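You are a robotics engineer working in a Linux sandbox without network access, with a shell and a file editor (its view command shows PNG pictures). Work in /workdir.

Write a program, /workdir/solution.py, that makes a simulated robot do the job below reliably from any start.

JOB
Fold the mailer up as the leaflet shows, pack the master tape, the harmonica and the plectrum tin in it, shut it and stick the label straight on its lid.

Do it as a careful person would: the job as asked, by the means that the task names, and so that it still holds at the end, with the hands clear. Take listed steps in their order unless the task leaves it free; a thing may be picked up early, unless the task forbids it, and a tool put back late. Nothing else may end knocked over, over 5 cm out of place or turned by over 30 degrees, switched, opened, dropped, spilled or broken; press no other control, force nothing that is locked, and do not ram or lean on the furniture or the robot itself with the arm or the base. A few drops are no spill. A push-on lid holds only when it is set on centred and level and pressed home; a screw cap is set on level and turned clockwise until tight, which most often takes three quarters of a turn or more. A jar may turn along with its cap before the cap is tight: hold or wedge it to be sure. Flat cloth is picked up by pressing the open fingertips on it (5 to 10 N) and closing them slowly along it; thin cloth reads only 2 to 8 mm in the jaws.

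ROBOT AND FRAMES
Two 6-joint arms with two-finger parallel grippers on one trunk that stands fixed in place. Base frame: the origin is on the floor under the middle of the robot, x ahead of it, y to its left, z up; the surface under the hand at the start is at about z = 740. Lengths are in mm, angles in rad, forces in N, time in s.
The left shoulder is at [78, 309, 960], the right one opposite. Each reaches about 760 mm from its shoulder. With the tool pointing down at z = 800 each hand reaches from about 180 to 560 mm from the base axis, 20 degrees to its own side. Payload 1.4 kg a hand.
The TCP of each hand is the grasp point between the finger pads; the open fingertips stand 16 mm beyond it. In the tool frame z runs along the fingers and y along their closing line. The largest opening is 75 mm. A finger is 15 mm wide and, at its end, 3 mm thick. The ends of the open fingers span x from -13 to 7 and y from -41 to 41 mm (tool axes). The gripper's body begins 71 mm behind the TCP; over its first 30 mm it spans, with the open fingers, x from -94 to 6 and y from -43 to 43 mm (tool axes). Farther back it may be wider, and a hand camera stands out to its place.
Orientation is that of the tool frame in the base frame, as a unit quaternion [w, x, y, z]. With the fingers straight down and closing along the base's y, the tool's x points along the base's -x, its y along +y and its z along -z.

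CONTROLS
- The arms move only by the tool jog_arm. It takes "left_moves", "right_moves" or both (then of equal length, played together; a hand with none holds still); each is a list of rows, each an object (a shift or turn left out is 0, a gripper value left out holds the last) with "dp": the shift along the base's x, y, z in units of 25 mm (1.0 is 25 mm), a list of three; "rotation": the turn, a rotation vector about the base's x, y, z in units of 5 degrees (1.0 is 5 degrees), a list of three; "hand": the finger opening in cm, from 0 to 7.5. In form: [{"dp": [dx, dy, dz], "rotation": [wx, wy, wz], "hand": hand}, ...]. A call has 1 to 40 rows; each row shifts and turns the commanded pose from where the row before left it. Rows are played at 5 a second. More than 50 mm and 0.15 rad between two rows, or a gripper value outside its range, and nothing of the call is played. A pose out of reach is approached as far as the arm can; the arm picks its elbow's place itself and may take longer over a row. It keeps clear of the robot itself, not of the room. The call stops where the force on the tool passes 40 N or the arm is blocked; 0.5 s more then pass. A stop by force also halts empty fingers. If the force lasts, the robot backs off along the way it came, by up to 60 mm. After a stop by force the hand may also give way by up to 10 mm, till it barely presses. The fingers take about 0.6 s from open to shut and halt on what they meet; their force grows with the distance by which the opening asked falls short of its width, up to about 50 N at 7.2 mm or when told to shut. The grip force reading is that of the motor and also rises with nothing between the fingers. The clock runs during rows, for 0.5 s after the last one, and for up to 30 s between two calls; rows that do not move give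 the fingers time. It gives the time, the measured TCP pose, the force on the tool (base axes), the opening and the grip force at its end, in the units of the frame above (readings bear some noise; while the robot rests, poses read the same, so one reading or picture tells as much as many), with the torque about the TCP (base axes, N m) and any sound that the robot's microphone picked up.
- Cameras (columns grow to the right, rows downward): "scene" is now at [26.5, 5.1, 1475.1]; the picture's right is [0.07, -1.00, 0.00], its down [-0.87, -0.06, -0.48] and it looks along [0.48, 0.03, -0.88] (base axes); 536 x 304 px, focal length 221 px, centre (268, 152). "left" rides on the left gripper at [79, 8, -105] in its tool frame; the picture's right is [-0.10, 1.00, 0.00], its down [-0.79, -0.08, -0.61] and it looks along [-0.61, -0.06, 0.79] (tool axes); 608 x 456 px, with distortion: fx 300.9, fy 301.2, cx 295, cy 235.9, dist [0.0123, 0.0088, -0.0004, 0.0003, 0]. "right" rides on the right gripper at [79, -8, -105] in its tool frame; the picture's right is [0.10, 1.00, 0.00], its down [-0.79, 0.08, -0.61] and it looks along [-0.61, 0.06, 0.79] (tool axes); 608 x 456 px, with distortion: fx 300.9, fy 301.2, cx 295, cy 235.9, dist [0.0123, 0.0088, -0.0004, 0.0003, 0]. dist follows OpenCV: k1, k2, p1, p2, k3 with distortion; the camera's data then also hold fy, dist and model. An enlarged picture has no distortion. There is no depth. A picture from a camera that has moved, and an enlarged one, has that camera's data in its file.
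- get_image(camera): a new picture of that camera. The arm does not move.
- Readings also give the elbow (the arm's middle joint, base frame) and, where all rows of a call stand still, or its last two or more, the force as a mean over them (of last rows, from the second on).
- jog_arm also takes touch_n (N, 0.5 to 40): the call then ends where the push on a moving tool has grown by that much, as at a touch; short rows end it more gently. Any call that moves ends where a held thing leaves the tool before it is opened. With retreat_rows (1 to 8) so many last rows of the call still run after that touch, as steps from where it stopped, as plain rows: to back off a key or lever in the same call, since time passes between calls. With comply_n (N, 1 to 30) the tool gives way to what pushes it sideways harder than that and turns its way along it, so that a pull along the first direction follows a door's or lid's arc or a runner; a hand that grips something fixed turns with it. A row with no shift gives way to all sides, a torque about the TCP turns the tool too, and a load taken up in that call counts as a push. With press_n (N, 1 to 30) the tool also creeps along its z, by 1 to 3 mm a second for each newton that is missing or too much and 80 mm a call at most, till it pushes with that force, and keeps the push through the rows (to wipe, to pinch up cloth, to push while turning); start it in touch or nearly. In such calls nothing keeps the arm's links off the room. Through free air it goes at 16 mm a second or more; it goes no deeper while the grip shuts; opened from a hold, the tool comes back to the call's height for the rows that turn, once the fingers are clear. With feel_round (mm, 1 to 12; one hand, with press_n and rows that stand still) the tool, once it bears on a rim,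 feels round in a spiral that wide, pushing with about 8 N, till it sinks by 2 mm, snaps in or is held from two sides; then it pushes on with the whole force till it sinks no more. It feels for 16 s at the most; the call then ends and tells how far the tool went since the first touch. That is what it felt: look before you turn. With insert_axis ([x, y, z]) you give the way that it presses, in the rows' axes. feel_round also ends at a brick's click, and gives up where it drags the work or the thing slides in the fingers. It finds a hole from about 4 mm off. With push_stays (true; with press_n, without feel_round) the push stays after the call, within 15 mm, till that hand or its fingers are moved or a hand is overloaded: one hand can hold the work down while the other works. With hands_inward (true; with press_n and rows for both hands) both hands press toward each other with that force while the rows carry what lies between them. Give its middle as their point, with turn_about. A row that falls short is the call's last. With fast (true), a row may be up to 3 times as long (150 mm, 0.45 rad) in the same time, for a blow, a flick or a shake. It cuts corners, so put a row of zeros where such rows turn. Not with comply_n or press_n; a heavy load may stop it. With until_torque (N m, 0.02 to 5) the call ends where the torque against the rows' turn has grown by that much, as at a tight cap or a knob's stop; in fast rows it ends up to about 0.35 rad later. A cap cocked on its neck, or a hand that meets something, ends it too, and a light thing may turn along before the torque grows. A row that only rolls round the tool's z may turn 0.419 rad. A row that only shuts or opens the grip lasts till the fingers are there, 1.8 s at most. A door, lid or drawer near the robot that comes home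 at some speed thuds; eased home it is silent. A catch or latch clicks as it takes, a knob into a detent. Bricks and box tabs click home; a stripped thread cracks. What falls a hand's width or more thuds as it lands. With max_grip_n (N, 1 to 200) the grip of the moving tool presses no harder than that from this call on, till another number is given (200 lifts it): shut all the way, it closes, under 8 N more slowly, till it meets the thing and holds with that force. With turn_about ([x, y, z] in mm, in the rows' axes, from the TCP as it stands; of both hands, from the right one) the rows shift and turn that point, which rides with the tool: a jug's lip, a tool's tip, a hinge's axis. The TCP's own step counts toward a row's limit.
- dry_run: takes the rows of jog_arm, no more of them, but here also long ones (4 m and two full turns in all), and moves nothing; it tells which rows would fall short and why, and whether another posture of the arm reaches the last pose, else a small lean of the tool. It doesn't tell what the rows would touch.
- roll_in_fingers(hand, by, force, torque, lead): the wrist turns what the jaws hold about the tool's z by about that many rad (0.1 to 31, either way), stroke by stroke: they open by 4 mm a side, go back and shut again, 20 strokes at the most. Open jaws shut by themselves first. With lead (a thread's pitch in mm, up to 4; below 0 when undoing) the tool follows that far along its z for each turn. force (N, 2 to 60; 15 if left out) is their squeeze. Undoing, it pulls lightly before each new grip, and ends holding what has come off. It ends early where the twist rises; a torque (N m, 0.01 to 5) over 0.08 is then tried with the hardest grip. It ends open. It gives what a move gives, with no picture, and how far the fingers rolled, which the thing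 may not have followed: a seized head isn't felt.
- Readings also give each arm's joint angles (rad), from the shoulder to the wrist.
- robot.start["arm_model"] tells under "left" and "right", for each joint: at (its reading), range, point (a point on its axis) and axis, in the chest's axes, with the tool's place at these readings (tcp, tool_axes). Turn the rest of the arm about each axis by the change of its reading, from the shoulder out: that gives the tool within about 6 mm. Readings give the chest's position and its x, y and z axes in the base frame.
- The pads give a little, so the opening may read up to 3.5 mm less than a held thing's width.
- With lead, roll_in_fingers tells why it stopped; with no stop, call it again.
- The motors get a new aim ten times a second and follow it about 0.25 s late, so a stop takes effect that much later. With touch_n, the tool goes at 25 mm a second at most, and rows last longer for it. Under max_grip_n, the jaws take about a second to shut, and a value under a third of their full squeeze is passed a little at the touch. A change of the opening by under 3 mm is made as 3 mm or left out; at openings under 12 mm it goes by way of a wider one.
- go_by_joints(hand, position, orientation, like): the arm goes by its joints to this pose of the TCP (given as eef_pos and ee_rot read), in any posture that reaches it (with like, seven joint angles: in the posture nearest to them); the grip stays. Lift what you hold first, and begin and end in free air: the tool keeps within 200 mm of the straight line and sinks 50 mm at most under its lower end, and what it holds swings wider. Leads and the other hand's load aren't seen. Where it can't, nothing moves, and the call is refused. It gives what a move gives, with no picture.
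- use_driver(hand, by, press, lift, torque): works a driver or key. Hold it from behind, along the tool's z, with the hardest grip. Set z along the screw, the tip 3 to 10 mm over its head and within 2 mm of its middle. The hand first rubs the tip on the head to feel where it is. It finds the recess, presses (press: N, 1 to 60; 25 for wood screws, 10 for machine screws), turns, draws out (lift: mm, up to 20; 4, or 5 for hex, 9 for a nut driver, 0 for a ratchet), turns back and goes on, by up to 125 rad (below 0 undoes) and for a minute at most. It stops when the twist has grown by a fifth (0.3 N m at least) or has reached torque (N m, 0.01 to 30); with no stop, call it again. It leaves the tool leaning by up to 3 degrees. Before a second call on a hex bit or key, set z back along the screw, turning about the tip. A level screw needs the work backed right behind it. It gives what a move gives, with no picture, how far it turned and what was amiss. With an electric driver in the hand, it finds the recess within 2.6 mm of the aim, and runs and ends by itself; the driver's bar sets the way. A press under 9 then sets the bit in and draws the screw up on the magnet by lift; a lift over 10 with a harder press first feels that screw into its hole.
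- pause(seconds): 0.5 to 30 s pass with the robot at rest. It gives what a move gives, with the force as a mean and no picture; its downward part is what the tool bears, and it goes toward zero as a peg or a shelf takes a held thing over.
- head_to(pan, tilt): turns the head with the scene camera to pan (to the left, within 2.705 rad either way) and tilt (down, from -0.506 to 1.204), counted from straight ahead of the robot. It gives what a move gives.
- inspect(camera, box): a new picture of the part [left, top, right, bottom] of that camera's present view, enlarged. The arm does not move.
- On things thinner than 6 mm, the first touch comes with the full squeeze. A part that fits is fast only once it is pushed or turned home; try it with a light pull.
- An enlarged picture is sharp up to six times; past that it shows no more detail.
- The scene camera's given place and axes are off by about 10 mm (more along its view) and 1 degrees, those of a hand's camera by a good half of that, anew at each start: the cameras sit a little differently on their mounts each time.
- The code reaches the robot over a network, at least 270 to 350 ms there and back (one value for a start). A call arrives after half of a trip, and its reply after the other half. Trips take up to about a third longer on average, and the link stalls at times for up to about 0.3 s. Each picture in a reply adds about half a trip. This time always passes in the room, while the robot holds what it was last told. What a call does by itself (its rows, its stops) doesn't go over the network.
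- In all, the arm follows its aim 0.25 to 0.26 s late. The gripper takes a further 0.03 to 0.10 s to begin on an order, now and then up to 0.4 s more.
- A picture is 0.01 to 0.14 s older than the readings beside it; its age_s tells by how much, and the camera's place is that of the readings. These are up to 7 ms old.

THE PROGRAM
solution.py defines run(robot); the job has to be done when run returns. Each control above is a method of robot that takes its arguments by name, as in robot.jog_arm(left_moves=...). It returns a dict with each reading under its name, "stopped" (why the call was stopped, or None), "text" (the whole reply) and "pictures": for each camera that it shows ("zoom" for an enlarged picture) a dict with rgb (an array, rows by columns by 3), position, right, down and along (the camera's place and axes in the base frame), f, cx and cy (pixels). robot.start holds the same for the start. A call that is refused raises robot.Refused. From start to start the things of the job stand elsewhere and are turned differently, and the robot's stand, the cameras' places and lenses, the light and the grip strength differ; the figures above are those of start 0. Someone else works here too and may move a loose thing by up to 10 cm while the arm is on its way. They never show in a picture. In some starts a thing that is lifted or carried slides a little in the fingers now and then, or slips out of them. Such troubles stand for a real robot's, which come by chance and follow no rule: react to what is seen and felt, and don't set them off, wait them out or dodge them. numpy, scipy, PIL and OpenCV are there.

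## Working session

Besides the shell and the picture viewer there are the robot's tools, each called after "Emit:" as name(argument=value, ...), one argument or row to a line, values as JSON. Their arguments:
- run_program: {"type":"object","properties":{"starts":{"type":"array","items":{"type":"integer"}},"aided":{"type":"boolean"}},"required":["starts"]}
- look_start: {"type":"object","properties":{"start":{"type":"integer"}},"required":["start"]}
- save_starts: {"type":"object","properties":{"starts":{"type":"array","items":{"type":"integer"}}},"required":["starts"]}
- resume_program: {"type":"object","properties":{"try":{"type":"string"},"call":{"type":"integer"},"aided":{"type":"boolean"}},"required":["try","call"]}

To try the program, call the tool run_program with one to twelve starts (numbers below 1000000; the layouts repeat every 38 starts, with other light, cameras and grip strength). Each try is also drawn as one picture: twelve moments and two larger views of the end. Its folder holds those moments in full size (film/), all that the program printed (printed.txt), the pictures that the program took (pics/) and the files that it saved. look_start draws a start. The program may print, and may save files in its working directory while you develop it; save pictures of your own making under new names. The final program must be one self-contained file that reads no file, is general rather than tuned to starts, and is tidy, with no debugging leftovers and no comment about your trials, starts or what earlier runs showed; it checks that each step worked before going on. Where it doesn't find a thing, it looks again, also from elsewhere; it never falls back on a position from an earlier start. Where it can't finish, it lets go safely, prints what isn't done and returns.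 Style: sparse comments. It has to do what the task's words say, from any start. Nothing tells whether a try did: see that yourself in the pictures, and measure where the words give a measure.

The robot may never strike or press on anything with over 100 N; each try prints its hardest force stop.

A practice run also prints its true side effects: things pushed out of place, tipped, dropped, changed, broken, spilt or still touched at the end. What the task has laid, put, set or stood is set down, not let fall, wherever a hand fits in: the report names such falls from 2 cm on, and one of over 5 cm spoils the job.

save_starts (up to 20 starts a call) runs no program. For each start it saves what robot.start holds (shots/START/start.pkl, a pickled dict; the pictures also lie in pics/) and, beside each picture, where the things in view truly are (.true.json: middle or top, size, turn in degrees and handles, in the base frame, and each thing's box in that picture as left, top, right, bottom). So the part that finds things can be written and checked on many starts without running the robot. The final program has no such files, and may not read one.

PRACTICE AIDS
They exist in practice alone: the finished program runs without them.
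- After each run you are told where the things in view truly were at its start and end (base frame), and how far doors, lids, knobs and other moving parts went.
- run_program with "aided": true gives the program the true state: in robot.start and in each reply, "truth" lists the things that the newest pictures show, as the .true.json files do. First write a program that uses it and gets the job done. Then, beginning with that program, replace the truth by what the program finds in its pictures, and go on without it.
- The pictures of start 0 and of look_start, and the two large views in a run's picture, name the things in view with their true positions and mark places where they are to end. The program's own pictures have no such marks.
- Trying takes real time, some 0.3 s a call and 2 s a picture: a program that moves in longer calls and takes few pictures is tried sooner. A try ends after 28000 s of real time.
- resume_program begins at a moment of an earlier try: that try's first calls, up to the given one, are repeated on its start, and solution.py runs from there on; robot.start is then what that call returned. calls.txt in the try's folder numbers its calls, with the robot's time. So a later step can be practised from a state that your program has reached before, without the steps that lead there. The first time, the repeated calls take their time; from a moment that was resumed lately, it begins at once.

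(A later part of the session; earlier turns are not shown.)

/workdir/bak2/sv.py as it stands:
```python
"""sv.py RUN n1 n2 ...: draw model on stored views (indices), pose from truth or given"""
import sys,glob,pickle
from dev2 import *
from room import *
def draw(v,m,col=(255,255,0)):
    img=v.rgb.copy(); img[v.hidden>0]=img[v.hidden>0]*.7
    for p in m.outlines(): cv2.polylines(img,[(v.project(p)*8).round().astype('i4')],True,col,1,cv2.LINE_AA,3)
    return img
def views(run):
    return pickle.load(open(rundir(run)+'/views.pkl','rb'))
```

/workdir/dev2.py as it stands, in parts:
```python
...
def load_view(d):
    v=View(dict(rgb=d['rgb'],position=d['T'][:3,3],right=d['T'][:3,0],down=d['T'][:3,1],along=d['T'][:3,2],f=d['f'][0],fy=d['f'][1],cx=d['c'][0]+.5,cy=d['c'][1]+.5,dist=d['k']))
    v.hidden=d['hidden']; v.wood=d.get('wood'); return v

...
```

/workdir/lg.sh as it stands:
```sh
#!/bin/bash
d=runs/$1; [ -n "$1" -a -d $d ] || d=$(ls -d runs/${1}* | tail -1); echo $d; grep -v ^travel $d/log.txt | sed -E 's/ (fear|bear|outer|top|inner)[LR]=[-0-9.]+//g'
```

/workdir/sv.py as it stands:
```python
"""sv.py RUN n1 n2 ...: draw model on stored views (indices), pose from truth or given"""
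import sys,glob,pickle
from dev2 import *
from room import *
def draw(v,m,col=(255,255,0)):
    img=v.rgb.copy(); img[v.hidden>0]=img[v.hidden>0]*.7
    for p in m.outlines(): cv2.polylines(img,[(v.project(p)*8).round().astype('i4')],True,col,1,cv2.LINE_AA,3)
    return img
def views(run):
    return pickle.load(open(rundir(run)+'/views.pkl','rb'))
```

Emit:
run_program(
  starts=[0,3,9,14,21,18,25,33,12,30],
  aided=true,
)

```text
start 0: the program ran to its end; ended at 748 s after 326 calls; force stops 0; side effects: none; picture: runs/076_start0/film.png
truly, at the start (base frame, mm): mailer middle [412.0, 32.0, 741.0], turned -125.0 degrees; master tape middle [385.0, -328.0, 752.0], turned -75.0 degrees; mailer inside top [415.0, 30.0, 743.0], turned -125.0 degrees; harmonica middle [478.0, -308.0, 753.0], turned -82.0 degrees; plectrum tin middle [563.0, -289.0, 752.0], turned -72.0 degrees; label middle [466.0, 350.0, 815.0], turned -84.0 degrees; label feeder middle [504.0, 354.0, 777.0], turned -84.0 degrees; mailer left front ear middle [398.0, 171.0, 741.0], turned to -0.0 degrees (shut 90.0, open 0.0); purple post tray middle [470.0, -309.0, 746.0], turned -78.0 degrees; mailer left inner wall middle [524.0, 194.0, 741.0], turned to 0.0 degrees (shut 90.0, open 0.0); mailer left wall top middle [502.0, 162.0, 741.0], turned to 0.0 degrees (shut 90.0, open 0.0); mailer front wall middle [337.0, 85.0, 741.0], turned to 0.0 degrees (shut 90.0, open 0.0); mailer left outer wall middle [480.0, 130.0, 741.0], turned to -0.0 degrees (shut 90.0, open 0.0); mailer right inner wall middle [300.0, -129.0, 741.0], turned to 0.0 degrees (shut 90.0, open 0.0)
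truly, at the end (base frame, mm): mailer middle [394.0, -65.0, 741.0], turned -98.0 degrees; master tape middle [415.0, -331.0, 752.0], turned -75.0 degrees; mailer inside top [398.0, -65.0, 743.0], turned -98.0 degrees; harmonica middle [478.0, -308.0, 753.0], turned -82.0 degrees; plectrum tin middle [563.0, -289.0, 752.0], turned -72.0 degrees; label middle [466.0, 350.0, 815.0], turned -84.0 degrees; mailer right lid wing middle [440.0, -170.0, 867.0], turned to 0.1 degrees (shut 90.0, open 0.0); mailer right wall top middle [383.0, -144.0, 813.0], turned to 79.8 degrees (shut 90.0, open 0.0); mailer right front ear middle [352.0, -140.0, 776.0], turned to 89.5 degrees (shut 90.0, open 0.0); mailer right outer wall middle [383.0, -147.0, 777.0], turned to 89.7 degrees (shut 90.0, open 0.0); mailer right inner wall middle [384.0, -140.0, 779.0], turned to 99.6 degrees (shut 90.0, open 0.0); mailer tuck flap middle [455.0, -73.0, 954.0], turned to -0.9 degrees (shut 90.0, open 0.0); mailer lid middle [453.0, -72.0, 867.0], turned to -0.2 degrees (shut 90.0, open 0.0); mailer front wall middle [337.0, -57.0, 777.0], turned to 89.0 degrees (shut 90.0, open 0.0); purple post tray middle [470.0, -309.0, 746.0], turned -78.0 degrees; label feeder middle [504.0, 354.0, 777.0], turned -84.0 degrees
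truly, parts that move: mailer left front ear turns from 90 (shut) to 0 (open) degrees: -0 at the start, -2.8 to 166.7 on the way, 89.5 at the end; mailer left inner wall turns from 90 (shut) to 0 (open) degrees: 0 at the start, 0 to 109.8 on the way, 97.3 at the end; mailer left wall top turns from 90 (shut) to 0 (open) degrees: 0 at the start, 0 to 96.8 on the way, 82.1 at the end; mailer front wall turns from 90 (shut) to 0 (open) degrees: 0 at the start, 0 to 136 on the way, 89 at the end; mailer left outer wall turns from 90 (shut) to 0 (open) degrees: -0 at the start, -0 to 89.9 on the way, 89.6 at the end; mailer right inner wall turns from 90 (shut) to 0 (open) degrees: 0 at the start, 0 to 115.4 on the way, 99.6 at the end; mailer right wall top turns from 90 (shut) to 0 (open) degrees: 0 at the start, -0.1 to 80.9 on the way, 79.8 at the end; mailer right back ear turns from 90 (shut) to 0 (open) degrees: 0 at the start, -10.7 to 152.5 on the way, 89.5 at the end
Trouble: the master tape is no longer where it was
Trouble: the master tape is no longer where it was
Trouble: the master tape is no longer where it was
Trouble: the master tape is no longer where it was
Trouble: the master tape is no longer where it was

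start 3: the program ran to its end; ended at 1120 s after 482 calls; force stops 0; side effects: none; picture: runs/076_start3/film.png
truly, at the start (base frame, mm): mailer middle [357.0, 145.0, 741.0], turned -119.0 degrees; master tape middle [324.0, -187.0, 752.0], turned -171.0 degrees; mailer inside top [360.0, 143.0, 743.0], turned -119.0 degrees; harmonica middle [335.0, -283.0, 753.0], turned -178.0 degrees; plectrum tin middle [344.0, -369.0, 752.0], turned -168.0 degrees; label middle [421.0, 443.0, 815.0], turned -91.0 degrees; mailer front wall middle [277.0, 190.0, 741.0], turned to 0.0 degrees (shut 90.0, open 0.0); mailer left front ear middle [330.0, 281.0, 741.0], turned to -0.0 degrees (shut 90.0, open 0.0); mailer left outer wall middle [415.0, 248.0, 741.0], turned to -0.0 degrees (shut 90.0, open 0.0); mailer left wall top middle [434.0, 282.0, 741.0], turned to 0.0 degrees (shut 90.0, open 0.0); mailer back wall middle [437.0, 99.0, 741.0], turned to -0.0 degrees (shut 90.0, open 0.0); mailer left back ear middle [487.0, 192.0, 741.0], turned to 0.0 degrees (shut 90.0, open 0.0); mailer right front ear middle [226.0, 98.0, 741.0], turned to -0.0 degrees (shut 90.0, open 0.0); mailer right outer wall middle [298.0, 41.0, 741.0], turned to -0.0 degrees (shut 90.0, open 0.0); mailer left inner wall middle [453.0, 315.0, 741.0], turned to 0.0 degrees (shut 90.0, open 0.0); mailer right inner wall middle [261.0, -26.0, 741.0], turned to 0.0 degrees (shut 90.0, open 0.0)
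truly, at the end (base frame, mm): mailer middle [412.0, -17.0, 741.0], turned -96.0 degrees; label middle [412.0, -38.0, 812.0], turned -96.0 degrees; purple post tray middle [336.0, -271.0, 746.0], turned -174.0 degrees; mailer right wall top middle [403.0, -96.0, 813.0], turned to 78.1 degrees (shut 90.0, open 0.0); mailer right outer wall middle [403.0, -100.0, 777.0], turned to 89.7 degrees (shut 90.0, open 0.0); mailer right inner wall middle [403.0, -93.0, 779.0], turned to 101.2 degrees (shut 90.0, open 0.0); mailer right lid wing middle [406.0, -85.0, 784.0], turned to 96.8 degrees (shut 90.0, open 0.0); mailer left wall top middle [421.0, 63.0, 813.0], turned to 81.4 degrees (shut 90.0, open 0.0); label feeder middle [459.0, 442.0, 777.0], turned -91.0 degrees; mailer lid middle [412.0, -17.0, 810.0], turned to 91.5 degrees (shut 90.0, open 0.0); mailer front wall middle [355.0, -10.0, 777.0], turned to 89.4 degrees (shut 90.0, open 0.0); mailer tuck flap middle [358.0, -11.0, 776.0], turned to 88.1 degrees (shut 90.0, open 0.0); mailer left outer wall middle [421.0, 66.0, 777.0], turned to 89.7 degrees (shut 90.0, open 0.0); mailer left inner wall middle [420.0, 59.0, 779.0], turned to 97.9 degrees (shut 90.0, open 0.0); mailer left lid wing middle [421.0, 52.0, 784.0], turned to 94.8 degrees (shut 90.0, open 0.0); mailer back wall middle [467.0, -23.0, 777.0], turned to 90.9 degrees (shut 90.0, open 0.0)
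truly, parts that move: mailer front wall turns from 90 (shut) to 0 (open) degrees: 0 at the start, 0 to 138.4 on the way, 89.4 at the end; mailer left front ear turns from 90 (shut) to 0 (open) degrees: -0 at the start, -6.9 to 167.1 on the way, 89.5 at the end; mailer left outer wall turns from 90 (shut) to 0 (open) degrees: -0 at the start, -0 to 90 on the way, 89.7 at the end; mailer left wall top turns from 90 (shut) to 0 (open) degrees: 0 at the start, 0 to 94.4 on the way, 81.4 at the end; mailer back wall turns from 90 (shut) to 0 (open) degrees: -0 at the start, -0 to 141.3 on the way, 90.9 at the end; mailer left back ear turns from 90 (shut) to 0 (open) degrees: 0 at the start, -12.8 to 158 on the way, 89.5 at the end; mailer right front ear turns from 90 (shut) to 0 (open) degrees: -0 at the start, -6.9 to 161.5 on the way, 89.7 at the end; mailer right outer wall turns from 90 (shut) to 0 (open) degrees: -0 at the start, -0 to 90.4 on the way, 89.7 at the end

start 9: the program ran to its end; ended at 944 s after 434 calls; force stops 1, the hardest at 40 N; side effects: none; picture: runs/076_start9/film.png
truly, at the start (base frame, mm): mailer middle [386.0, 60.0, 741.0], turned -91.0 degrees; master tape middle [389.0, -382.0, 752.0], turned -97.0 degrees; mailer inside top [390.0, 60.0, 743.0], turned -91.0 degrees; harmonica middle [484.0, -398.0, 753.0], turned -104.0 degrees; plectrum tin middle [570.0, -413.0, 752.0], turned -94.0 degrees; label middle [417.0, 382.0, 815.0], turned -91.0 degrees; mailer front wall middle [294.0, 61.0, 741.0], turned to 0.0 degrees (shut 90.0, open 0.0); mailer right inner wall middle [383.0, -136.0, 741.0], turned to 0.0 degrees (shut 90.0, open 0.0); mailer left front ear middle [297.0, 167.0, 741.0],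 turned to -0.0 degrees (shut 90.0, open 0.0); mailer right wall top middle [384.0, -98.0, 741.0], turned to 0.0 degrees (shut 90.0, open 0.0); mailer right front ear middle [294.0, -44.0, 741.0], turned to -0.0 degrees (shut 90.0, open 0.0); mailer right outer wall middle [384.0, -59.0, 741.0], turned to -0.0 degrees (shut 90.0, open 0.0); mailer left outer wall middle [388.0, 179.0, 741.0], turned to -0.0 degrees (shut 90.0, open 0.0); mailer left wall top middle [388.0, 218.0, 741.0], turned to 0.0 degrees (shut 90.0, open 0.0); mailer right back ear middle [475.0, -46.0, 741.0], turned to 0.0 degrees (shut 90.0, open 0.0); mailer back wall middle [478.0, 59.0, 741.0], turned to -0.0 degrees (shut 90.0, open 0.0)
truly, at the end (base frame, mm): mailer middle [409.0, -84.0, 741.0], turned -93.0 degrees; master tape middle [389.0, -382.0, 752.0], turned -97.0 degrees; mailer inside top [413.0, -84.0, 743.0], turned -93.0 degrees; harmonica middle [484.0, -398.0, 753.0], turned -104.0 degrees; plectrum tin middle [570.0, -413.0, 752.0], turned -94.0 degrees; label middle [417.0, 382.0, 815.0], turned -91.0 degrees; mailer right wall top middle [405.0, -164.0, 813.0], turned to 83.1 degrees (shut 90.0, open 0.0); mailer right lid wing middle [463.0, -185.0, 867.0], turned to 0.1 degrees (shut 90.0, open 0.0); mailer right front ear middle [372.0, -162.0, 776.0], turned to 89.5 degrees (shut 90.0, open 0.0); mailer right outer wall middle [404.0, -167.0, 777.0], turned to 89.6 degrees (shut 90.0, open 0.0); mailer right inner wall middle [405.0, -160.0, 778.0], turned to 96.3 degrees (shut 90.0, open 0.0); mailer tuck flap middle [472.0, -87.0, 954.0], turned to -0.7 degrees (shut 90.0, open 0.0); mailer front wall middle [352.0, -81.0, 777.0], turned to 88.6 degrees (shut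 90.0, open 0.0); label feeder middle [455.0, 381.0, 777.0], turned -91.0 degrees; mailer lid middle [469.0, -87.0, 867.0], turned to -0.3 degrees (shut 90.0, open 0.0); mailer left inner wall middle [416.0, 42.0, 826.0], turned to 75.9 degrees (shut 90.0, open 0.0)
truly, parts that move: mailer front wall turns from 90 (shut) to 0 (open) degrees: 0 at the start, 0 to 141.8 on the way, 88.6 at the end; mailer right inner wall turns from 90 (shut) to 0 (open) degrees: 0 at the start, 0 to 111.2 on the way, 96.3 at the end; mailer left front ear turns from 90 (shut) to 0 (open) degrees: -0 at the start, -13.9 to 169.7 on the way, 87.8 at the end; mailer right wall top turns from 90 (shut) to 0 (open) degrees: 0 at the start, -0.1 to 83.1 on the way, 83.1 at the end; mailer right front ear turns from 90 (shut) to 0 (open) degrees: -0 at the start, -13.9 to 161.8 on the way, 89.5 at the end; mailer right outer wall turns from 90 (shut) to 0 (open) degrees: -0 at the start, -0 to 90.4 on the way, 89.6 at the end; mailer left outer wall turns from 90 (shut) to 0 (open) degrees: -0 at the start, -0 to 89.9 on the way, 44.3 at the end; mailer left wall top turns from 90 (shut) to 0 (open) degrees: 0 at the start, -5.2 to 96.8 on the way, -4.6 at the end
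Trouble: stopped in row 1 (right hand): the force on the tool passed its limit at 40 N (the readings are from after the stop); the commanded pose is now the measured one
Trouble: a flap could not be lifted
Trouble: a flap could not be lifted
Trouble: a flap could not be lifted
Trouble: a flap could not be lifted

start 14: the program ran to its end; ended at 735 s after 332 calls; force stops 0; side effects: none; picture: runs/076_start14/film.png
truly, at the start (base frame, mm): mailer middle [368.0, 138.0, 741.0], turned -98.0 degrees; master tape middle [443.0, -218.0, 752.0], turned 114.0 degrees; mailer inside top [372.0, 137.0, 743.0], turned -98.0 degrees; harmonica middle [353.0, -252.0, 753.0], turned 107.0 degrees; plectrum tin middle [272.0, -283.0, 752.0], turned 117.0 degrees; label middle [389.0, 487.0, 815.0], turned -117.0 degrees; mailer front wall middle [277.0, 150.0, 741.0], turned to 0.0 degrees (shut 90.0, open 0.0); mailer right front ear middle [264.0, 46.0, 741.0], turned to -0.0 degrees (shut 90.0, open 0.0); mailer left front ear middle [293.0, 254.0, 741.0], turned to -0.0 degrees (shut 90.0, open 0.0); mailer right outer wall middle [352.0, 20.0, 741.0], turned to -0.0 degrees (shut 90.0, open 0.0); mailer left outer wall middle [384.0, 256.0, 741.0], turned to -0.0 degrees (shut 90.0, open 0.0); mailer back wall middle [460.0, 125.0, 741.0], turned to -0.0 degrees (shut 90.0, open 0.0); mailer right wall top middle [347.0, -19.0, 741.0], turned to 0.0 degrees (shut 90.0, open 0.0); mailer left wall top middle [390.0, 294.0, 741.0], turned to 0.0 degrees (shut 90.0, open 0.0); mailer right back ear middle [444.0, 21.0, 741.0], turned to 0.0 degrees (shut 90.0, open 0.0); mailer left back ear middle [472.0, 229.0, 741.0], turned to 0.0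 degrees (shut 90.0, open 0.0)
truly, at the end (base frame, mm): mailer middle [389.0, 152.0, 741.0], turned -82.0 degrees; master tape middle [443.0, -218.0, 752.0], turned 114.0 degrees; mailer inside top [392.0, 153.0, 743.0], turned -82.0 degrees; harmonica middle [353.0, -252.0, 753.0], turned 107.0 degrees; plectrum tin middle [272.0, -283.0, 752.0], turned 117.0 degrees; label middle [389.0, 487.0, 815.0], turned -117.0 degrees; mailer left front ear middle [315.0, 248.0, 775.0], turned to -0.4 degrees (shut 90.0, open 0.0); mailer left lid wing middle [461.0, 261.0, 863.0], turned to -1.5 degrees (shut 90.0, open 0.0); mailer front wall middle [329.0, 144.0, 776.0], turned to 83.8 degrees (shut 90.0, open 0.0); mailer left outer wall middle [373.0, 270.0, 742.0], turned to 0.1 degrees (shut 90.0, open 0.0); purple post tray middle [360.0, -249.0, 746.0], turned 111.0 degrees; mailer left wall top middle [367.0, 309.0, 742.0], turned to -0.1 degrees (shut 90.0, open 0.0); mailer lid middle [474.0, 164.0, 864.0], turned to -1.7 degrees (shut 90.0, open 0.0); mailer tuck flap middle [496.0, 167.0, 948.0], turned to -0.9 degrees (shut 90.0, open 0.0); mailer left back ear middle [438.0, 265.0, 775.0], turned to -0.7 degrees (shut 90.0, open 0.0); mailer left inner wall middle [362.0, 347.0, 742.0], turned to 0.1 degrees (shut 90.0, open 0.0)
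truly, parts that move: mailer front wall turns from 90 (shut) to 0 (open) degrees: 0 at the start, 0 to 141.4 on the way, 83.8 at the end; mailer right front ear turns from 90 (shut) to 0 (open) degrees: -0 at the start, -13.1 to 164.7 on the way, 89.4 at the end; mailer left front ear turns from 90 (shut) to 0 (open) degrees: -0 at the start, -13.1 to 0.4 on the way, -0.4 at the end; mailer right outer wall turns from 90 (shut) to 0 (open) degrees: -0 at the start, -0 to 90.4 on the way, 56.6 at the end; mailer left outer wall turns from 90 (shut) to 0 (open) degrees: -0 at the start, -0.1 to 0.2 on the way, 0.1 at the end; mailer back wall turns from 90 (shut) to 0 (open) degrees: -0 at the start, -0 to 140.6 on the way, 77.3 at the end; mailer right wall top turns from 90 (shut) to 0 (open) degrees: 0 at the start, 0 to 70.7 on the way, 40.2 at the end; mailer left wall top turns from 90 (shut) to 0 (open) degrees: 0 at the start, -0.2 to 0 on the way, -0.1 at the end
Trouble: the right wall did not click home
Trouble: the mailer could not be made out
Trouble: the mailer could not be made out
Trouble: the mailer could not be made out
Trouble: the mailer could not be made out

start 21: the program ran to its end; ended at 754 s after 329 calls; force stops 0; side effects: none; picture: runs/076_start21/film.png
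truly, at the start (base frame, mm): mailer middle [402.0, -11.0, 741.0], turned -102.0 degrees; master tape middle [550.0, -368.0, 752.0], turned 83.0 degrees; mailer inside top [406.0, -12.0, 743.0], turned -102.0 degrees; harmonica middle [455.0, -352.0, 753.0], turned 76.0 degrees; plectrum tin middle [369.0, -336.0, 752.0], turned 86.0 degrees; label middle [439.0, 334.0, 815.0], turned -97.0 degrees; label feeder middle [476.0, 329.0, 777.0], turned -97.0 degrees; mailer left inner wall middle [443.0, 181.0, 741.0], turned to 0.0 degrees (shut 90.0, open 0.0); purple post tray middle [463.0, -353.0, 746.0], turned 80.0 degrees; mailer left wall top middle [435.0, 144.0, 741.0], turned to 0.0 degrees (shut 90.0, open 0.0); mailer left front ear middle [335.0, 111.0, 741.0], turned to -0.0 degrees (shut 90.0, open 0.0); mailer left outer wall middle [427.0, 106.0, 741.0], turned to -0.0 degrees (shut 90.0, open 0.0); mailer right inner wall middle [362.0, -203.0, 741.0], turned to 0.0 degrees (shut 90.0, open 0.0); mailer front wall middle [313.0, 8.0, 741.0], turned to 0.0 degrees (shut 90.0, open 0.0); mailer left back ear middle [513.0, 74.0, 741.0], turned to 0.0 degrees (shut 90.0, open 0.0)
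truly, at the end (base frame, mm): mailer middle [397.0, -85.0, 741.0], turned -98.0 degrees; master tape middle [550.0, -368.0, 752.0], turned 83.0 degrees; mailer inside top [400.0, -85.0, 743.0], turned -98.0 degrees; harmonica middle [455.0, -352.0, 753.0], turned 76.0 degrees; plectrum tin middle [369.0, -336.0, 752.0], turned 86.0 degrees; label middle [439.0, 334.0, 815.0], turned -97.0 degrees; mailer right lid wing middle [442.0, -190.0, 867.0], turned to 0.1 degrees (shut 90.0, open 0.0); mailer right wall top middle [385.0, -164.0, 813.0], turned to 78.0 degrees (shut 90.0, open 0.0); mailer right front ear middle [354.0, -159.0, 776.0], turned to 89.5 degrees (shut 90.0, open 0.0); mailer right outer wall middle [385.0, -167.0, 777.0], turned to 89.7 degrees (shut 90.0, open 0.0); mailer right inner wall middle [386.0, -160.0, 779.0], turned to 101.3 degrees (shut 90.0, open 0.0); mailer tuck flap middle [459.0, -93.0, 954.0], turned to -0.9 degrees (shut 90.0, open 0.0); mailer lid middle [456.0, -93.0, 867.0], turned to -0.8 degrees (shut 90.0, open 0.0); mailer front wall middle [340.0, -77.0, 777.0], turned to 89.0 degrees (shut 90.0, open 0.0); label feeder middle [476.0, 329.0, 777.0], turned -97.0 degrees; purple post tray middle [463.0, -353.0, 746.0], turned 80.0 degrees
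truly, parts that move: mailer left inner wall turns from 90 (shut) to 0 (open) degrees: 0 at the start, 0 to 110.1 on the way, 99.8 at the end; mailer left wall top turns from 90 (shut) to 0 (open) degrees: 0 at the start, -0.1 to 96.2 on the way, 79.6 at the end; mailer left front ear turns from 90 (shut) to 0 (open) degrees: -0 at the start, -14.8 to 168.4 on the way, 89.5 at the end; mailer left outer wall turns from 90 (shut) to 0 (open) degrees: -0 at the start, -0 to 90.4 on the way, 89.7 at the end; mailer right inner wall turns from 90 (shut) to 0 (open) degrees: 0 at the start, 0 to 112.4 on the way, 101.3 at the end; mailer front wall turns from 90 (shut) to 0 (open) degrees: 0 at the start, 0 to 142.3 on the way, 89 at the end; mailer left back ear turns from 90 (shut) to 0 (open) degrees: 0 at the start, -10.6 to 162.1 on the way, 89.5 at the end; mailer right wall top turns from 90 (shut) to 0 (open) degrees: 0 at the start, 0 to 79.8 on the way, 78 at the end
Trouble: the master tape is no longer where it was
Trouble: the master tape is no longer where it was
Trouble: the master tape is no longer where it was
Trouble: the master tape is no longer where it was
Trouble: the master tape is no longer where it was

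start 18: the program ran to its end; ended at 1041 s after 461 calls; force stops 0; side effects: none; picture: runs/076_start18/film.png
truly, at the start (base frame, mm): mailer middle [389.0, 96.0, 741.0], turned -156.0 degrees; master tape middle [343.0, -280.0, 752.0], turned -100.0 degrees; mailer inside top [390.0, 92.0, 743.0], turned -156.0 degrees; harmonica middle [436.0, -302.0, 753.0], turned -107.0 degrees; plectrum tin middle [521.0, -322.0, 752.0], turned -97.0 degrees; label middle [436.0, 317.0, 815.0], turned -77.0 degrees; mailer right outer wall middle [280.0, 48.0, 741.0], turned to -0.0 degrees (shut 90.0, open 0.0); mailer right lid wing middle [371.0, -111.0, 741.0], turned to 0.0 degrees (shut 90.0, open 0.0); mailer right front ear middle [256.0, 137.0, 741.0], turned to -0.0 degrees (shut 90.0, open 0.0); mailer right wall top middle [244.0, 33.0, 741.0], turned to 0.0 degrees (shut 90.0, open 0.0); mailer front wall middle [352.0, 180.0, 741.0], turned to 0.0 degrees (shut 90.0, open 0.0); mailer right back ear middle [329.0, -29.0, 741.0], turned to 0.0 degrees (shut 90.0, open 0.0); mailer back wall middle [426.0, 11.0, 741.0], turned to -0.0 degrees (shut 90.0, open 0.0); mailer right inner wall middle [209.0, 17.0, 741.0], turned to 0.0 degrees (shut 90.0, open 0.0); purple post tray middle [429.0, -301.0, 746.0], turned -103.0 degrees; mailer tuck flap middle [496.0, -151.0, 741.0], turned to -0.0 degrees (shut 90.0, open 0.0)
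truly, at the end (base frame, mm): mailer middle [406.0, -96.0, 741.0], turned -104.0 degrees; label middle [399.0, -116.0, 812.0], turned -104.0 degrees; mailer right wall top middle [386.0, -174.0, 813.0], turned to 79.9 degrees (shut 90.0, open 0.0); mailer right outer wall middle [385.0, -177.0, 777.0], turned to 89.7 degrees (shut 90.0, open 0.0); mailer right inner wall middle [387.0, -170.0, 779.0], turned to 99.5 degrees (shut 90.0, open 0.0); mailer right lid wing middle [391.0, -162.0, 784.0], turned to 100.4 degrees (shut 90.0, open 0.0); mailer lid middle [406.0, -96.0, 810.0], turned to 91.4 degrees (shut 90.0, open 0.0); label feeder middle [473.0, 325.0, 777.0], turned -77.0 degrees; purple post tray middle [440.0, -320.0, 746.0], turned -102.0 degrees; mailer front wall middle [350.0, -82.0, 777.0], turned to 89.4 degrees (shut 90.0, open 0.0); mailer tuck flap middle [353.0, -83.0, 776.0], turned to 88.2 degrees (shut 90.0, open 0.0); mailer back wall middle [460.0, -110.0, 777.0], turned to 91.0 degrees (shut 90.0, open 0.0); mailer left wall top middle [425.0, -18.0, 813.0], turned to 81.7 degrees (shut 90.0, open 0.0); mailer left lid wing middle [424.0, -29.0, 784.0], turned to 95.8 degrees (shut 90.0, open 0.0); mailer left front ear middle [394.0, -11.0, 776.0], turned to 89.5 degrees (shut 90.0, open 0.0); mailer left inner wall middle [424.0, -22.0, 779.0], turned to 97.7 degrees (shut 90.0, open 0.0)
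truly, parts that move: mailer right outer wall turns from 90 (shut) to 0 (open) degrees: -0 at the start, -0 to 90.4 on the way, 89.7 at the end; mailer right lid wing turns from 90 (shut) to 0 (open) degrees: 0 at the start, 0 to 172 on the way, 100.4 at the end; mailer right front ear turns from 90 (shut) to 0 (open) degrees: -0 at the start, -0.4 to 162.5 on the way, 89.9 at the end; mailer right wall top turns from 90 (shut) to 0 (open) degrees: 0 at the start, 0 to 81.3 on the way, 79.9 at the end; mailer front wall turns from 90 (shut) to 0 (open) degrees: 0 at the start, 0 to 134.4 on the way, 89.4 at the end; mailer right back ear turns from 90 (shut) to 0 (open) degrees: 0 at the start, -14.3 to 164.3 on the way, 89.9 at the end; mailer back wall turns from 90 (shut) to 0 (open) degrees: -0 at the start, -0.1 to 142 on the way, 91 at the end; mailer right inner wall turns from 90 (shut) to 0 (open) degrees: 0 at the start, -0.1 to 115.3 on the way, 99.5 at the end

start 25: the program ran to its end; ended at 1054 s after 436 calls; force stops 2, the hardest at 40 N; side effects: post box is still touched; post box left side is still touched; picture: runs/076_start25/film.png
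truly, at the start (base frame, mm): mailer middle [444.0, -116.0, 741.0], turned -64.0 degrees; master tape middle [445.0, -422.0, 752.0], turned -80.0 degrees; mailer inside top [448.0, -114.0, 743.0], turned -64.0 degrees; harmonica middle [540.0, -410.0, 753.0], turned -87.0 degrees; plectrum tin middle [627.0, -399.0, 752.0], turned -77.0 degrees; label middle [519.0, 221.0, 815.0], turned -96.0 degrees; mailer left front ear middle [316.0, -62.0, 741.0], turned to -0.0 degrees (shut 90.0, open 0.0); mailer left inner wall middle [357.0, 60.0, 741.0], turned to 0.0 degrees (shut 90.0, open 0.0); mailer left wall top middle [374.0, 26.0, 741.0], turned to 0.0 degrees (shut 90.0, open 0.0); mailer left outer wall middle [392.0, -9.0, 741.0], turned to -0.0 degrees (shut 90.0, open 0.0); mailer right front ear middle [409.0, -250.0, 741.0], turned to -0.0 degrees (shut 90.0, open 0.0); mailer front wall middle [362.0, -157.0, 741.0], turned to 0.0 degrees (shut 90.0, open 0.0); purple post tray middle [532.0, -411.0, 746.0], turned -83.0 degrees; mailer right wall top middle [514.0, -258.0, 741.0], turned to 0.0 degrees (shut 90.0, open 0.0); mailer right inner wall middle [531.0, -292.0, 741.0], turned to 0.0 degrees (shut 90.0, open 0.0); mailer right outer wall middle [497.0, -223.0, 741.0], turned to -0.0 degrees (shut 90.0, open 0.0)
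truly, at the end (base frame, mm): mailer middle [183.0, -319.0, 763.0], turned -90.0 degrees; master tape middle [445.0, -422.0, 752.0], turned -80.0 degrees; harmonica middle [540.0, -410.0, 753.0], turned -87.0 degrees; plectrum tin middle [627.0, -399.0, 752.0], turned -77.0 degrees; label middle [519.0, 222.0, 815.0], turned -97.0 degrees; mailer front wall middle [194.0, -320.0, 828.0], turned to 90.6 degrees (shut 90.0, open 0.0); mailer left front ear middle [203.0, -238.0, 805.0], turned to 86.0 degrees (shut 90.0, open 0.0); mailer right wall top middle [249.0, -400.0, 790.0], turned to 80.5 degrees (shut 90.0, open 0.0); mailer lid middle [322.0, -320.0, 758.0], turned to -1.3 degrees (shut 90.0, open 0.0); mailer tuck flap middle [403.0, -320.0, 789.0], turned to -0.7 degrees (shut 90.0, open 0.0); mailer left lid wing middle [322.0, -222.0, 758.0], turned to 0.0 degrees (shut 90.0, open 0.0); mailer right inner wall middle [217.0, -396.0, 777.0], turned to 98.8 degrees (shut 90.0, open 0.0); mailer left back ear middle [227.0, -240.0, 747.0], turned to 91.4 degrees (shut 90.0, open 0.0); mailer right outer wall middle [216.0, -403.0, 777.0], turned to 89.7 degrees (shut 90.0, open 0.0); mailer left outer wall middle [184.0, -200.0, 763.0], turned to 0.8 degrees (shut 90.0, open 0.0); mailer back wall middle [238.0, -320.0, 724.0], turned to 89.9 degrees (shut 90.0, open 0.0)
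truly, parts that move: mailer left front ear turns from 90 (shut) to 0 (open) degrees: -0 at the start, -13 to 167 on the way, 86 at the end; mailer left inner wall turns from 90 (shut) to 0 (open) degrees: 0 at the start, -0.1 to 0 on the way, -0.1 at the end; mailer left wall top turns from 90 (shut) to 0 (open) degrees: 0 at the start, 0 to 0.8 on the way, 0.1 at the end; mailer left outer wall turns from 90 (shut) to 0 (open) degrees: -0 at the start, -0 to 1.3 on the way, 0.8 at the end; mailer right front ear turns from 90 (shut) to 0 (open) degrees: -0 at the start, -13 to 163 on the way, 89.5 at the end; mailer front wall turns from 90 (shut) to 0 (open) degrees: 0 at the start, 0 to 141.4 on the way, 90.6 at the end; mailer right wall top turns from 90 (shut) to 0 (open) degrees: 0 at the start, -0.1 to 81.8 on the way, 80.5 at the end; mailer right inner wall turns from 90 (shut) to 0 (open) degrees: 0 at the start, -0.2 to 111.7 on the way, 98.8 at the end
Trouble: stopped in row 5 (left hand): the force on the tool passed its limit at 40 N (the readings are from after the stop); the commanded pose is now the measured one
Trouble: stopped in row 5 (left hand): the force on the tool passed its limit at 40 N (the readings are from after the stop); the commanded pose is now the measured one
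Trouble: the left wall did not click home
Trouble: the mailer could not be made out
Trouble: the mailer could not be made out

start 33: the program ran to its end; ended at 1095 s after 464 calls; force stops 0; side effects: none; picture: runs/076_start33/film.png
truly, at the start (base frame, mm): mailer middle [441.0, -100.0, 741.0], turned -97.0 degrees; master tape middle [599.0, -535.0, 752.0], turned 63.0 degrees; mailer inside top [445.0, -101.0, 743.0], turned -97.0 degrees; harmonica middle [516.0, -487.0, 753.0], turned 56.0 degrees; plectrum tin middle [441.0, -443.0, 752.0], turned 66.0 degrees; label middle [473.0, 244.0, 815.0], turned -89.0 degrees; label feeder middle [511.0, 245.0, 777.0], turned -89.0 degrees; mailer left inner wall middle [464.0, 94.0, 741.0], turned to 0.0 degrees (shut 90.0, open 0.0); purple post tray middle [523.0, -491.0, 746.0], turned 60.0 degrees; mailer left wall top middle [459.0, 56.0, 741.0], turned to 0.0 degrees (shut 90.0, open 0.0); mailer left front ear middle [363.0, 14.0, 741.0], turned to -0.0 degrees (shut 90.0, open 0.0); mailer left outer wall middle [455.0, 18.0, 741.0], turned to -0.0 degrees (shut 90.0, open 0.0); mailer right inner wall middle [419.0, -295.0, 741.0], turned to 0.0 degrees (shut 90.0, open 0.0)
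truly, at the end (base frame, mm): mailer middle [390.0, -103.0, 741.0], turned -98.0 degrees; label middle [388.0, -122.0, 812.0], turned -98.0 degrees; mailer right wall top middle [380.0, -183.0, 813.0], turned to 79.1 degrees (shut 90.0, open 0.0); mailer right front ear middle [348.0, -178.0, 776.0], turned to 89.8 degrees (shut 90.0, open 0.0); mailer right outer wall middle [379.0, -186.0, 777.0], turned to 89.7 degrees (shut 90.0, open 0.0); mailer right inner wall middle [380.0, -179.0, 779.0], turned to 100.2 degrees (shut 90.0, open 0.0); mailer right lid wing middle [383.0, -170.0, 784.0], turned to 99.6 degrees (shut 90.0, open 0.0); mailer lid middle [391.0, -103.0, 810.0], turned to 91.4 degrees (shut 90.0, open 0.0); mailer front wall middle [334.0, -96.0, 777.0], turned to 89.4 degrees (shut 90.0, open 0.0); mailer tuck flap middle [337.0, -96.0, 776.0], turned to 88.2 degrees (shut 90.0, open 0.0); label feeder middle [511.0, 245.0, 777.0], turned -89.0 degrees; mailer back wall middle [446.0, -111.0, 777.0], turned to 91.0 degrees (shut 90.0, open 0.0); mailer left wall top middle [401.0, -24.0, 813.0], turned to 82.6 degrees (shut 90.0, open 0.0); mailer left lid wing middle [401.0, -35.0, 784.0], turned to 97.4 degrees (shut 90.0, open 0.0); mailer left inner wall middle [401.0, -27.0, 778.0], turned to 96.8 degrees (shut 90.0, open 0.0); mailer left outer wall middle [401.0, -20.0, 777.0], turned to 89.7 degrees (shut 90.0, open 0.0)
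truly, parts that move: mailer left inner wall turns from 90 (shut) to 0 (open) degrees: 0 at the start, -0.1 to 108.5 on the way, 96.8 at the end; mailer left wall top turns from 90 (shut) to 0 (open) degrees: 0 at the start, -0.1 to 98.4 on the way, 82.6 at the end; mailer left front ear turns from 90 (shut) to 0 (open) degrees: -0 at the start, -17.6 to 165.9 on the way, 89.5 at the end; mailer left outer wall turns from 90 (shut) to 0 (open) degrees: -0 at the start, -0 to 90.2 on the way, 89.7 at the end; mailer right inner wall turns from 90 (shut) to 0 (open) degrees: 0 at the start, 0 to 111.8 on the way, 100.2 at the end; mailer right wall top turns from 90 (shut) to 0 (open) degrees: 0 at the start, -0.1 to 80.5 on the way, 79.1 at the end; mailer right front ear turns from 90 (shut) to 0 (open) degrees: -0 at the start, -17.6 to 165.5 on the way, 89.8 at the end; mailer right outer wall turns from 90 (shut) to 0 (open) degrees: -0 at the start, -0 to 90.4 on the way, 89.7 at the end

start 12: the program ran to its end; ended at 867 s after 373 calls; force stops 0; side effects: post tray was pushed out of place; picture: runs/076_start12/film.png
truly, at the start (base frame, mm): mailer middle [462.0, 104.0, 741.0], turned -113.0 degrees; master tape middle [720.0, -288.0, 752.0], turned 102.0 degrees; mailer inside top [465.0, 103.0, 743.0], turned -113.0 degrees; harmonica middle [625.0, -304.0, 753.0], turned 95.0 degrees; plectrum tin middle [539.0, -318.0, 752.0], turned 105.0 degrees; label middle [593.0, 406.0, 815.0], turned -55.0 degrees; mailer right front ear middle [338.0, 42.0, 741.0], turned to -0.0 degrees (shut 90.0, open 0.0); mailer front wall middle [377.0, 139.0, 741.0], turned to 0.0 degrees (shut 90.0, open 0.0); mailer right outer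 wall middle [416.0, -6.0, 741.0], turned to -0.0 degrees (shut 90.0, open 0.0); mailer right wall top middle [401.0, -42.0, 741.0], turned to 0.0 degrees (shut 90.0, open 0.0); mailer left front ear middle [418.0, 236.0, 741.0], turned to -0.0 degrees (shut 90.0, open 0.0); mailer right inner wall middle [386.0, -77.0, 741.0], turned to 0.0 degrees (shut 90.0, open 0.0); mailer right back ear middle [505.0, -28.0, 741.0], turned to 0.0 degrees (shut 90.0, open 0.0); mailer left outer wall middle [507.0, 214.0, 741.0], turned to -0.0 degrees (shut 90.0, open 0.0); mailer back wall middle [547.0, 69.0, 741.0], turned to -0.0 degrees (shut 90.0, open 0.0); mailer left wall top middle [522.0, 250.0, 741.0], turned to 0.0 degrees (shut 90.0, open 0.0)
truly, at the end (base frame, mm): mailer middle [405.0, -23.0, 741.0], turned -99.0 degrees; master tape middle [405.0, -22.0, 751.0], turned 171.0 degrees; mailer inside top [409.0, -23.0, 743.0], turned -99.0 degrees; harmonica middle [408.0, -24.0, 768.0], turned -100.0 degrees; plectrum tin middle [419.0, -375.0, 752.0], turned 106.0 degrees; label middle [593.0, 406.0, 815.0], turned -55.0 degrees; mailer right lid wing middle [448.0, -129.0, 867.0], turned to 0.0 degrees (shut 90.0, open 0.0); mailer right wall top middle [393.0, -102.0, 813.0], turned to 77.7 degrees (shut 90.0, open 0.0); mailer right outer wall middle [392.0, -105.0, 777.0], turned to 89.7 degrees (shut 90.0, open 0.0); mailer right inner wall middle [393.0, -98.0, 779.0], turned to 101.6 degrees (shut 90.0, open 0.0); mailer left wall top middle [417.0, 57.0, 813.0], turned to 82.0 degrees (shut 90.0, open 0.0); mailer left front ear middle [386.0, 62.0, 776.0], turned to 89.5 degrees (shut 90.0, open 0.0); mailer left lid wing middle [478.0, 66.0,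 867.0], turned to 0.1 degrees (shut 90.0, open 0.0); mailer left outer wall middle [418.0, 60.0, 777.0], turned to 89.7 degrees (shut 90.0, open 0.0); mailer tuck flap middle [466.0, -32.0, 954.0], turned to -0.9 degrees (shut 90.0, open 0.0); mailer left inner wall middle [416.0, 53.0, 779.0], turned to 97.4 degrees (shut 90.0, open 0.0)
truly, parts that move: mailer right front ear turns from 90 (shut) to 0 (open) degrees: -0 at the start, -4.2 to 163.6 on the way, 89.5 at the end; mailer front wall turns from 90 (shut) to 0 (open) degrees: 0 at the start, 0 to 136.9 on the way, 89.3 at the end; mailer right outer wall turns from 90 (shut) to 0 (open) degrees: -0 at the start, -0.5 to 90.5 on the way, 89.7 at the end; mailer right wall top turns from 90 (shut) to 0 (open) degrees: 0 at the start, 0 to 79.5 on the way, 77.7 at the end; mailer left front ear turns from 90 (shut) to 0 (open) degrees: -0 at the start, -4.2 to 168.8 on the way, 89.5 at the end; mailer right inner wall turns from 90 (shut) to 0 (open) degrees: 0 at the start, 0 to 113.1 on the way, 101.6 at the end; mailer right back ear turns from 90 (shut) to 0 (open) degrees: 0 at the start, -11.7 to 145.9 on the way, 89.5 at the end; mailer left outer wall turns from 90 (shut) to 0 (open) degrees: -0 at the start, -0 to 89.8 on the way, 89.7 at the end
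Trouble: the plectrum tin is no longer where it was
Trouble: the plectrum tin is no longer where it was
Trouble: the plectrum tin is no longer where it was
Trouble: the plectrum tin is no longer where it was
Trouble: the plectrum tin is no longer where it was

start 30: the program ran to its end; ended at 918 s after 421 calls; force stops 0; side effects: none; picture: runs/076_start30/film.png
truly, at the start (base frame, mm): mailer middle [325.0, 42.0, 741.0], turned -77.0 degrees; master tape middle [462.0, -276.0, 752.0], turned 115.0 degrees; mailer inside top [329.0, 43.0, 743.0], turned -77.0 degrees; harmonica middle [373.0, -312.0, 753.0], turned 108.0 degrees; plectrum tin middle [293.0, -345.0, 752.0], turned 118.0 degrees; label middle [396.0, 359.0, 815.0], turned -120.0 degrees; mailer front wall middle [236.0, 21.0, 741.0], turned to 0.0 degrees (shut 90.0, open 0.0); mailer left front ear middle [213.0, 123.0, 741.0], turned to -0.0 degrees (shut 90.0, open 0.0); mailer left outer wall middle [298.0, 158.0, 741.0], turned to -0.0 degrees (shut 90.0, open 0.0); purple post tray middle [381.0, -309.0, 746.0], turned 112.0 degrees; mailer right inner wall middle [370.0, -149.0, 741.0], turned to 0.0 degrees (shut 90.0, open 0.0); mailer left wall top middle [289.0, 195.0, 741.0], turned to 0.0 degrees (shut 90.0, open 0.0); mailer right wall top middle [361.0, -112.0, 741.0], turned to 0.0 degrees (shut 90.0, open 0.0); mailer back wall middle [415.0, 63.0, 741.0], turned to -0.0 degrees (shut 90.0, open 0.0); mailer left back ear middle [389.0, 165.0, 741.0], turned to 0.0 degrees (shut 90.0, open 0.0); mailer right front ear middle [261.0, -81.0, 741.0], turned to -0.0 degrees (shut 90.0, open 0.0)
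truly, at the end (base frame, mm): mailer middle [396.0, 82.0, 741.0], turned -173.0 degrees; master tape middle [448.0, -285.0, 752.0], turned 100.0 degrees; mailer inside top [396.0, 79.0, 743.0], turned -173.0 degrees; harmonica middle [353.0, -297.0, 753.0], turned 93.0 degrees; plectrum tin middle [267.0, -308.0, 752.0], turned 103.0 degrees; label middle [406.0, 396.0, 815.0], turned -119.0 degrees; purple post tray middle [361.0, -297.0, 746.0], turned 97.0 degrees; mailer right front ear middle [280.0, 160.0, 742.0], turned to 0.1 degrees (shut 90.0, open 0.0); mailer front wall middle [385.0, 173.0, 742.0], turned to 0.1 degrees (shut 90.0, open 0.0); label feeder middle [439.0, 377.0, 777.0], turned -119.0 degrees; mailer right lid wing middle [320.0, -110.0, 742.0], turned to 0.0 degrees (shut 90.0, open 0.0); mailer tuck flap middle [428.0, -185.0, 742.0], turned to -0.0 degrees (shut 90.0, open 0.0); mailer right outer wall middle [277.0, 68.0, 742.0], turned to 0.0 degrees (shut 90.0, open 0.0); mailer lid middle [418.0, -99.0, 742.0], turned to 0.0 degrees (shut 90.0, open 0.0); mailer right wall top middle [239.0, 63.0, 742.0], turned to 0.0 degrees (shut 90.0, open 0.0); mailer left front ear middle [489.0, 185.0, 742.0], turned to 0.2 degrees (shut 90.0, open 0.0)
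truly, parts that move: mailer front wall turns from 90 (shut) to 0 (open) degrees: 0 at the start, 0 to 0.3 on the way, 0.1 at the end; mailer left front ear turns from 90 (shut) to 0 (open) degrees: -0 at the start, -0 to 0.4 on the way, 0.2 at the end; mailer left outer wall turns from 90 (shut) to 0 (open) degrees: -0 at the start, -0 to 0.2 on the way, 0 at the end; mailer right inner wall turns from 90 (shut) to 0 (open) degrees: 0 at the start, 0 to 0 on the way, -0 at the end; mailer left wall top turns from 90 (shut) to 0 (open) degrees: 0 at the start, -0.1 to 0.3 on the way, -0 at the end; mailer right wall top turns from 90 (shut) to 0 (open) degrees: 0 at the start, 0 to 1.1 on the way, 0 at the end; mailer back wall turns from 90 (shut) to 0 (open) degrees: -0 at the start, -0 to 0.1 on the way, -0 at the end; mailer left back ear turns from 90 (shut) to 0 (open) degrees: 0 at the start, 0 to 0.6 on the way, 0.3 at the end
Trouble: a panel did not stay folded
Trouble: a panel did not stay folded
Trouble: a panel did not stay folded
Trouble: a flap could not be lifted
Trouble: a flap could not be lifted
```

```bash
cd /workdir; for s in 0 21 12; do echo "### $s"; ./lg.sh 076_start$s | sed -n '/^== tape/,$p' | grep -v "^   truth\|^locate\|^down" | cut -c1-190 | head -$([ $s = 12 ] && echo 44 || echo 20); done
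```

```text
### 0
== tape
inside master tape [  2.2 -30.5   8. ] -141.9 -0.47
inside master tape [  2.2 -30.5   8. ] -141.9 -0.47
find tray [ 474.3 -318.3  748. ] 101.72 0.66 0.97 [None, None]
find master tape [ 389.8 -335.5  752. ] 104.98 0.63 1.0 [[385.0, -328.0, 752.0], -75.0]
reach master tape 20.79
item master tape [ 393.  -338.2  752. ] -75.02 0.33 1.0 [4.2 0. ] [385.0, -328.0, 752.0]
FAILED the master tape is no longer where it was ['pack_thing:128', 'pick:79'] back=88.9 front=89.0 lid=-0.2
inside master tape [  2.2 -30.5   8. ] -141.94 -0.47
inside master tape [-19.9 -30.    8. ] 146.06 -0.47
find tray [ 474.3 -318.2  748. ] 101.78 0.65 0.98 [None, None]
find master tape [ 389.8 -335.5  752. ] 105.08 0.63 1.0 [[385.0, -328.0, 752.0], -75.0]
reach master tape 20.66
item master tape [ 393.3 -338.   752. ] -75.12 0.34 1.0 [4.3 0.2] [385.0, -328.0, 752.0]
FAILED the master tape is no longer where it was ['pack_thing:128', 'pick:79'] back=88.9 front=89.0 lid=-0.2
inside master tape [  2.2 -30.5   8. ] -141.95 -0.47
inside master tape [  2.2 -30.5   8. ] -141.95 -0.47
find tray [ 474.3 -318.2  748. ] 101.7 0.65 0.96 [None, None]
find master tape [ 389.8 -335.5  752. ] 105.02 0.63 1.0 [[385.0, -328.0, 752.0], -75.0]
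reach master tape 20.71
### 21
== tape
inside master tape [-27.1 -30.9   8. ] -142.13 -0.47
inside master tape [-27.1 -30.9   8. ] -142.13 -0.46
find tray [ 466.9 -355.1  748. ] 79.89 0.66 0.97 [None, None]
find master tape [ 552.7 -370.4  752. ] 82.66 0.63 1.0 [[550.0, -368.0, 752.0], 83.0]
reach master tape 25
item master tape [ 555.8 -376.2  752. ] -97.19 0.26 1.0 [6.6 0.1] [550.0, -368.0, 752.0]
FAILED the master tape is no longer where it was ['pack_thing:128', 'pick:79'] back=88.9 lid=-0.8
inside master tape [  2.1 -30.5   8. ] -142.11 -0.47
inside master tape [  2.1 -30.5   8. ] -142.11 -0.47
find tray [ 466.8 -355.4  748. ] 79.75 0.66 0.98 [None, None]
find master tape [ 552.6 -370.5  752. ] 82.93 0.63 1.0 [[550.0, -368.0, 752.0], 83.0]
reach master tape 25
item master tape [ 555.3 -374.6  752. ] -97.24 0.29 1.0 [4.9 0.2] [550.0, -368.0, 752.0]
FAILED the master tape is no longer where it was ['pack_thing:128', 'pick:79'] back=88.9 lid=-0.8
inside master tape [-27.2 -30.9   8. ] -142.17 -0.46
inside master tape [  2.  -30.5   8. ] 145.83 -0.46
find tray [ 467.  -355.2  748. ] 79.8 0.66 0.98 [None, None]
find master tape [ 552.7 -370.4  752. ] 82.85 0.63 1.0 [[550.0, -368.0, 752.0], 83.0]
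reach master tape 25
### 12
== tape
inside master tape [  6.5 -33.5   8. ] -147.52 -0.48
inside master tape [  6.5 -33.5   8. ] -147.52 -0.48
find tray [ 639.4 -296.6  748. ] 99.95 0.65 0.98 [None, None]
find master tape [ 726.7 -281.   752. ] 103.03 0.62 1.0 [[720.0, -288.0, 752.0], 102.0]
reach master tape -184.76
tray [-120.  -60.] 25
rim 2.4
item master tape [ 609.6 -336.5  752. ] -75.97 0.38 1.0 [5.3 1. ] [599.0, -341.0, 752.0]
grip 57.4
inside master tape [1.2 2.3 8. ] -87.66 0.26
CHECKPOINT tape call 280 t 699.9
== harmonica
inside harmonica [12.5 -7.8 25. ] 98.34 0.23
inside harmonica [12.5 -7.8 25. ] 98.34 0.23
find tray [ 520.2 -352.3  748. ] 101.0 0.82 0.98 [None, None]
find harmonica [ 514.3 -353.8  752. ] 98.52 0.87 0.73 [[505.0, -359.0, 753.0], 96.0]
reach harmonica 25
item harmonica [ 513.4 -355.9  752. ] -82.66 0.86 0.93 [2.3 1.2] [505.0, -359.0, 753.0]
grip 26.6
inside harmonica [ 2.  6. 25.] -171.73 0.63
CHECKPOINT harmonica call 306 t 751.7
== tin
inside plectrum tin [46.9 -9.6 42. ] -171.73 0.05
inside plectrum tin [46.9 -9.6 42. ] -171.73 0.05
find tray [ 520.  -352.4  748. ] 100.92 0.88 0.98 [None, None]
find plectrum tin [ 429.2 -370.6  752. ] 108.32 0.72 0.97 [[419.0, -375.0, 752.0], 106.0]
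reach plectrum tin 25
item plectrum tin [ 427.9 -370.2  752. ] -73.33 0.1 1.0 [1.3 1.6] [419.0, -375.0, 752.0]
FAILED the plectrum tin is no longer where it was ['pack_thing:128', 'pick:79']
inside plectrum tin [ 51.1 -37.9  42. ] -93.6 0.06
inside plectrum tin [ 51.1 -37.9  42. ] -93.6 0.06
find tray [ 520.2 -352.4  748. ] 100.91 0.88 0.98 [None, None]
find plectrum tin [ 429.1 -370.5  752. ] 108.0 0.72 0.95 [[419.0, -375.0, 752.0], 106.0]
reach plectrum tin 25
item plectrum tin [ 427.5 -369.8  752. ] -72.63 0.1 0.98 [1.7 0.6] [419.0, -375.0, 752.0]
FAILED the plectrum tin is no longer where it was ['pack_thing:128', 'pick:79']
inside plectrum tin [ 51.1 -37.9  42. ] -93.53 0.06
inside plectrum tin [ 51.1 -37.9  42. ] -93.53 0.06
find tray [ 520.1 -352.5  748. ] 100.92 0.88 0.98 [None, None]
find plectrum tin [ 429.1 -370.4  752. ] 108.27 0.73 0.97 [[419.0, -375.0, 752.0], 106.0]
reach plectrum tin 25
item plectrum tin [ 426.9 -369.9  752. ] -73.25 0.11 0.93 [2.3 1.5] [419.0, -375.0, 752.0]
FAILED the plectrum tin is no longer where it was ['pack_thing:128', 'pick:79']
```

```bash
cd /workdir && cat > d5.py <<'E'
from sv import *
ims=[]
pal=np.array([(200,170,120),(128,128,128),(0,128,128),(0,200,0),(128,0,200),(100,0,60),(255,0,0),(255,255,0),(140,70,0),(0,0,0),(255,255,255)],'u1')
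for run,k in (('076_start0',0),('076_start21',0),('076_start12',-1)):
    V=[v for v in views(run) if v['cam']=='right' and v['arms'][1][1]>70 and v['n']>200 and v['arms'][1][0][2,3]<860]
    v=load_view(V[k]); print(run,len(V),v.wood)
    ims.append(np.vstack([v.rgb[:330,60:540],pal[v.colours][:330,60:540]*(1-v.hidden[:330,60:540,None]*.4)]).astype('u1'))
cv2.imwrite('view/a.png',np.hstack(ims)[...,::-1])
E
python3 d5.py
```

```text
076_start0 6 [0.4 0.1 5.2]
076_start21 5 [0.3 0.1 4.9]
076_start12 7 [0.3 0.1 4.9]
```

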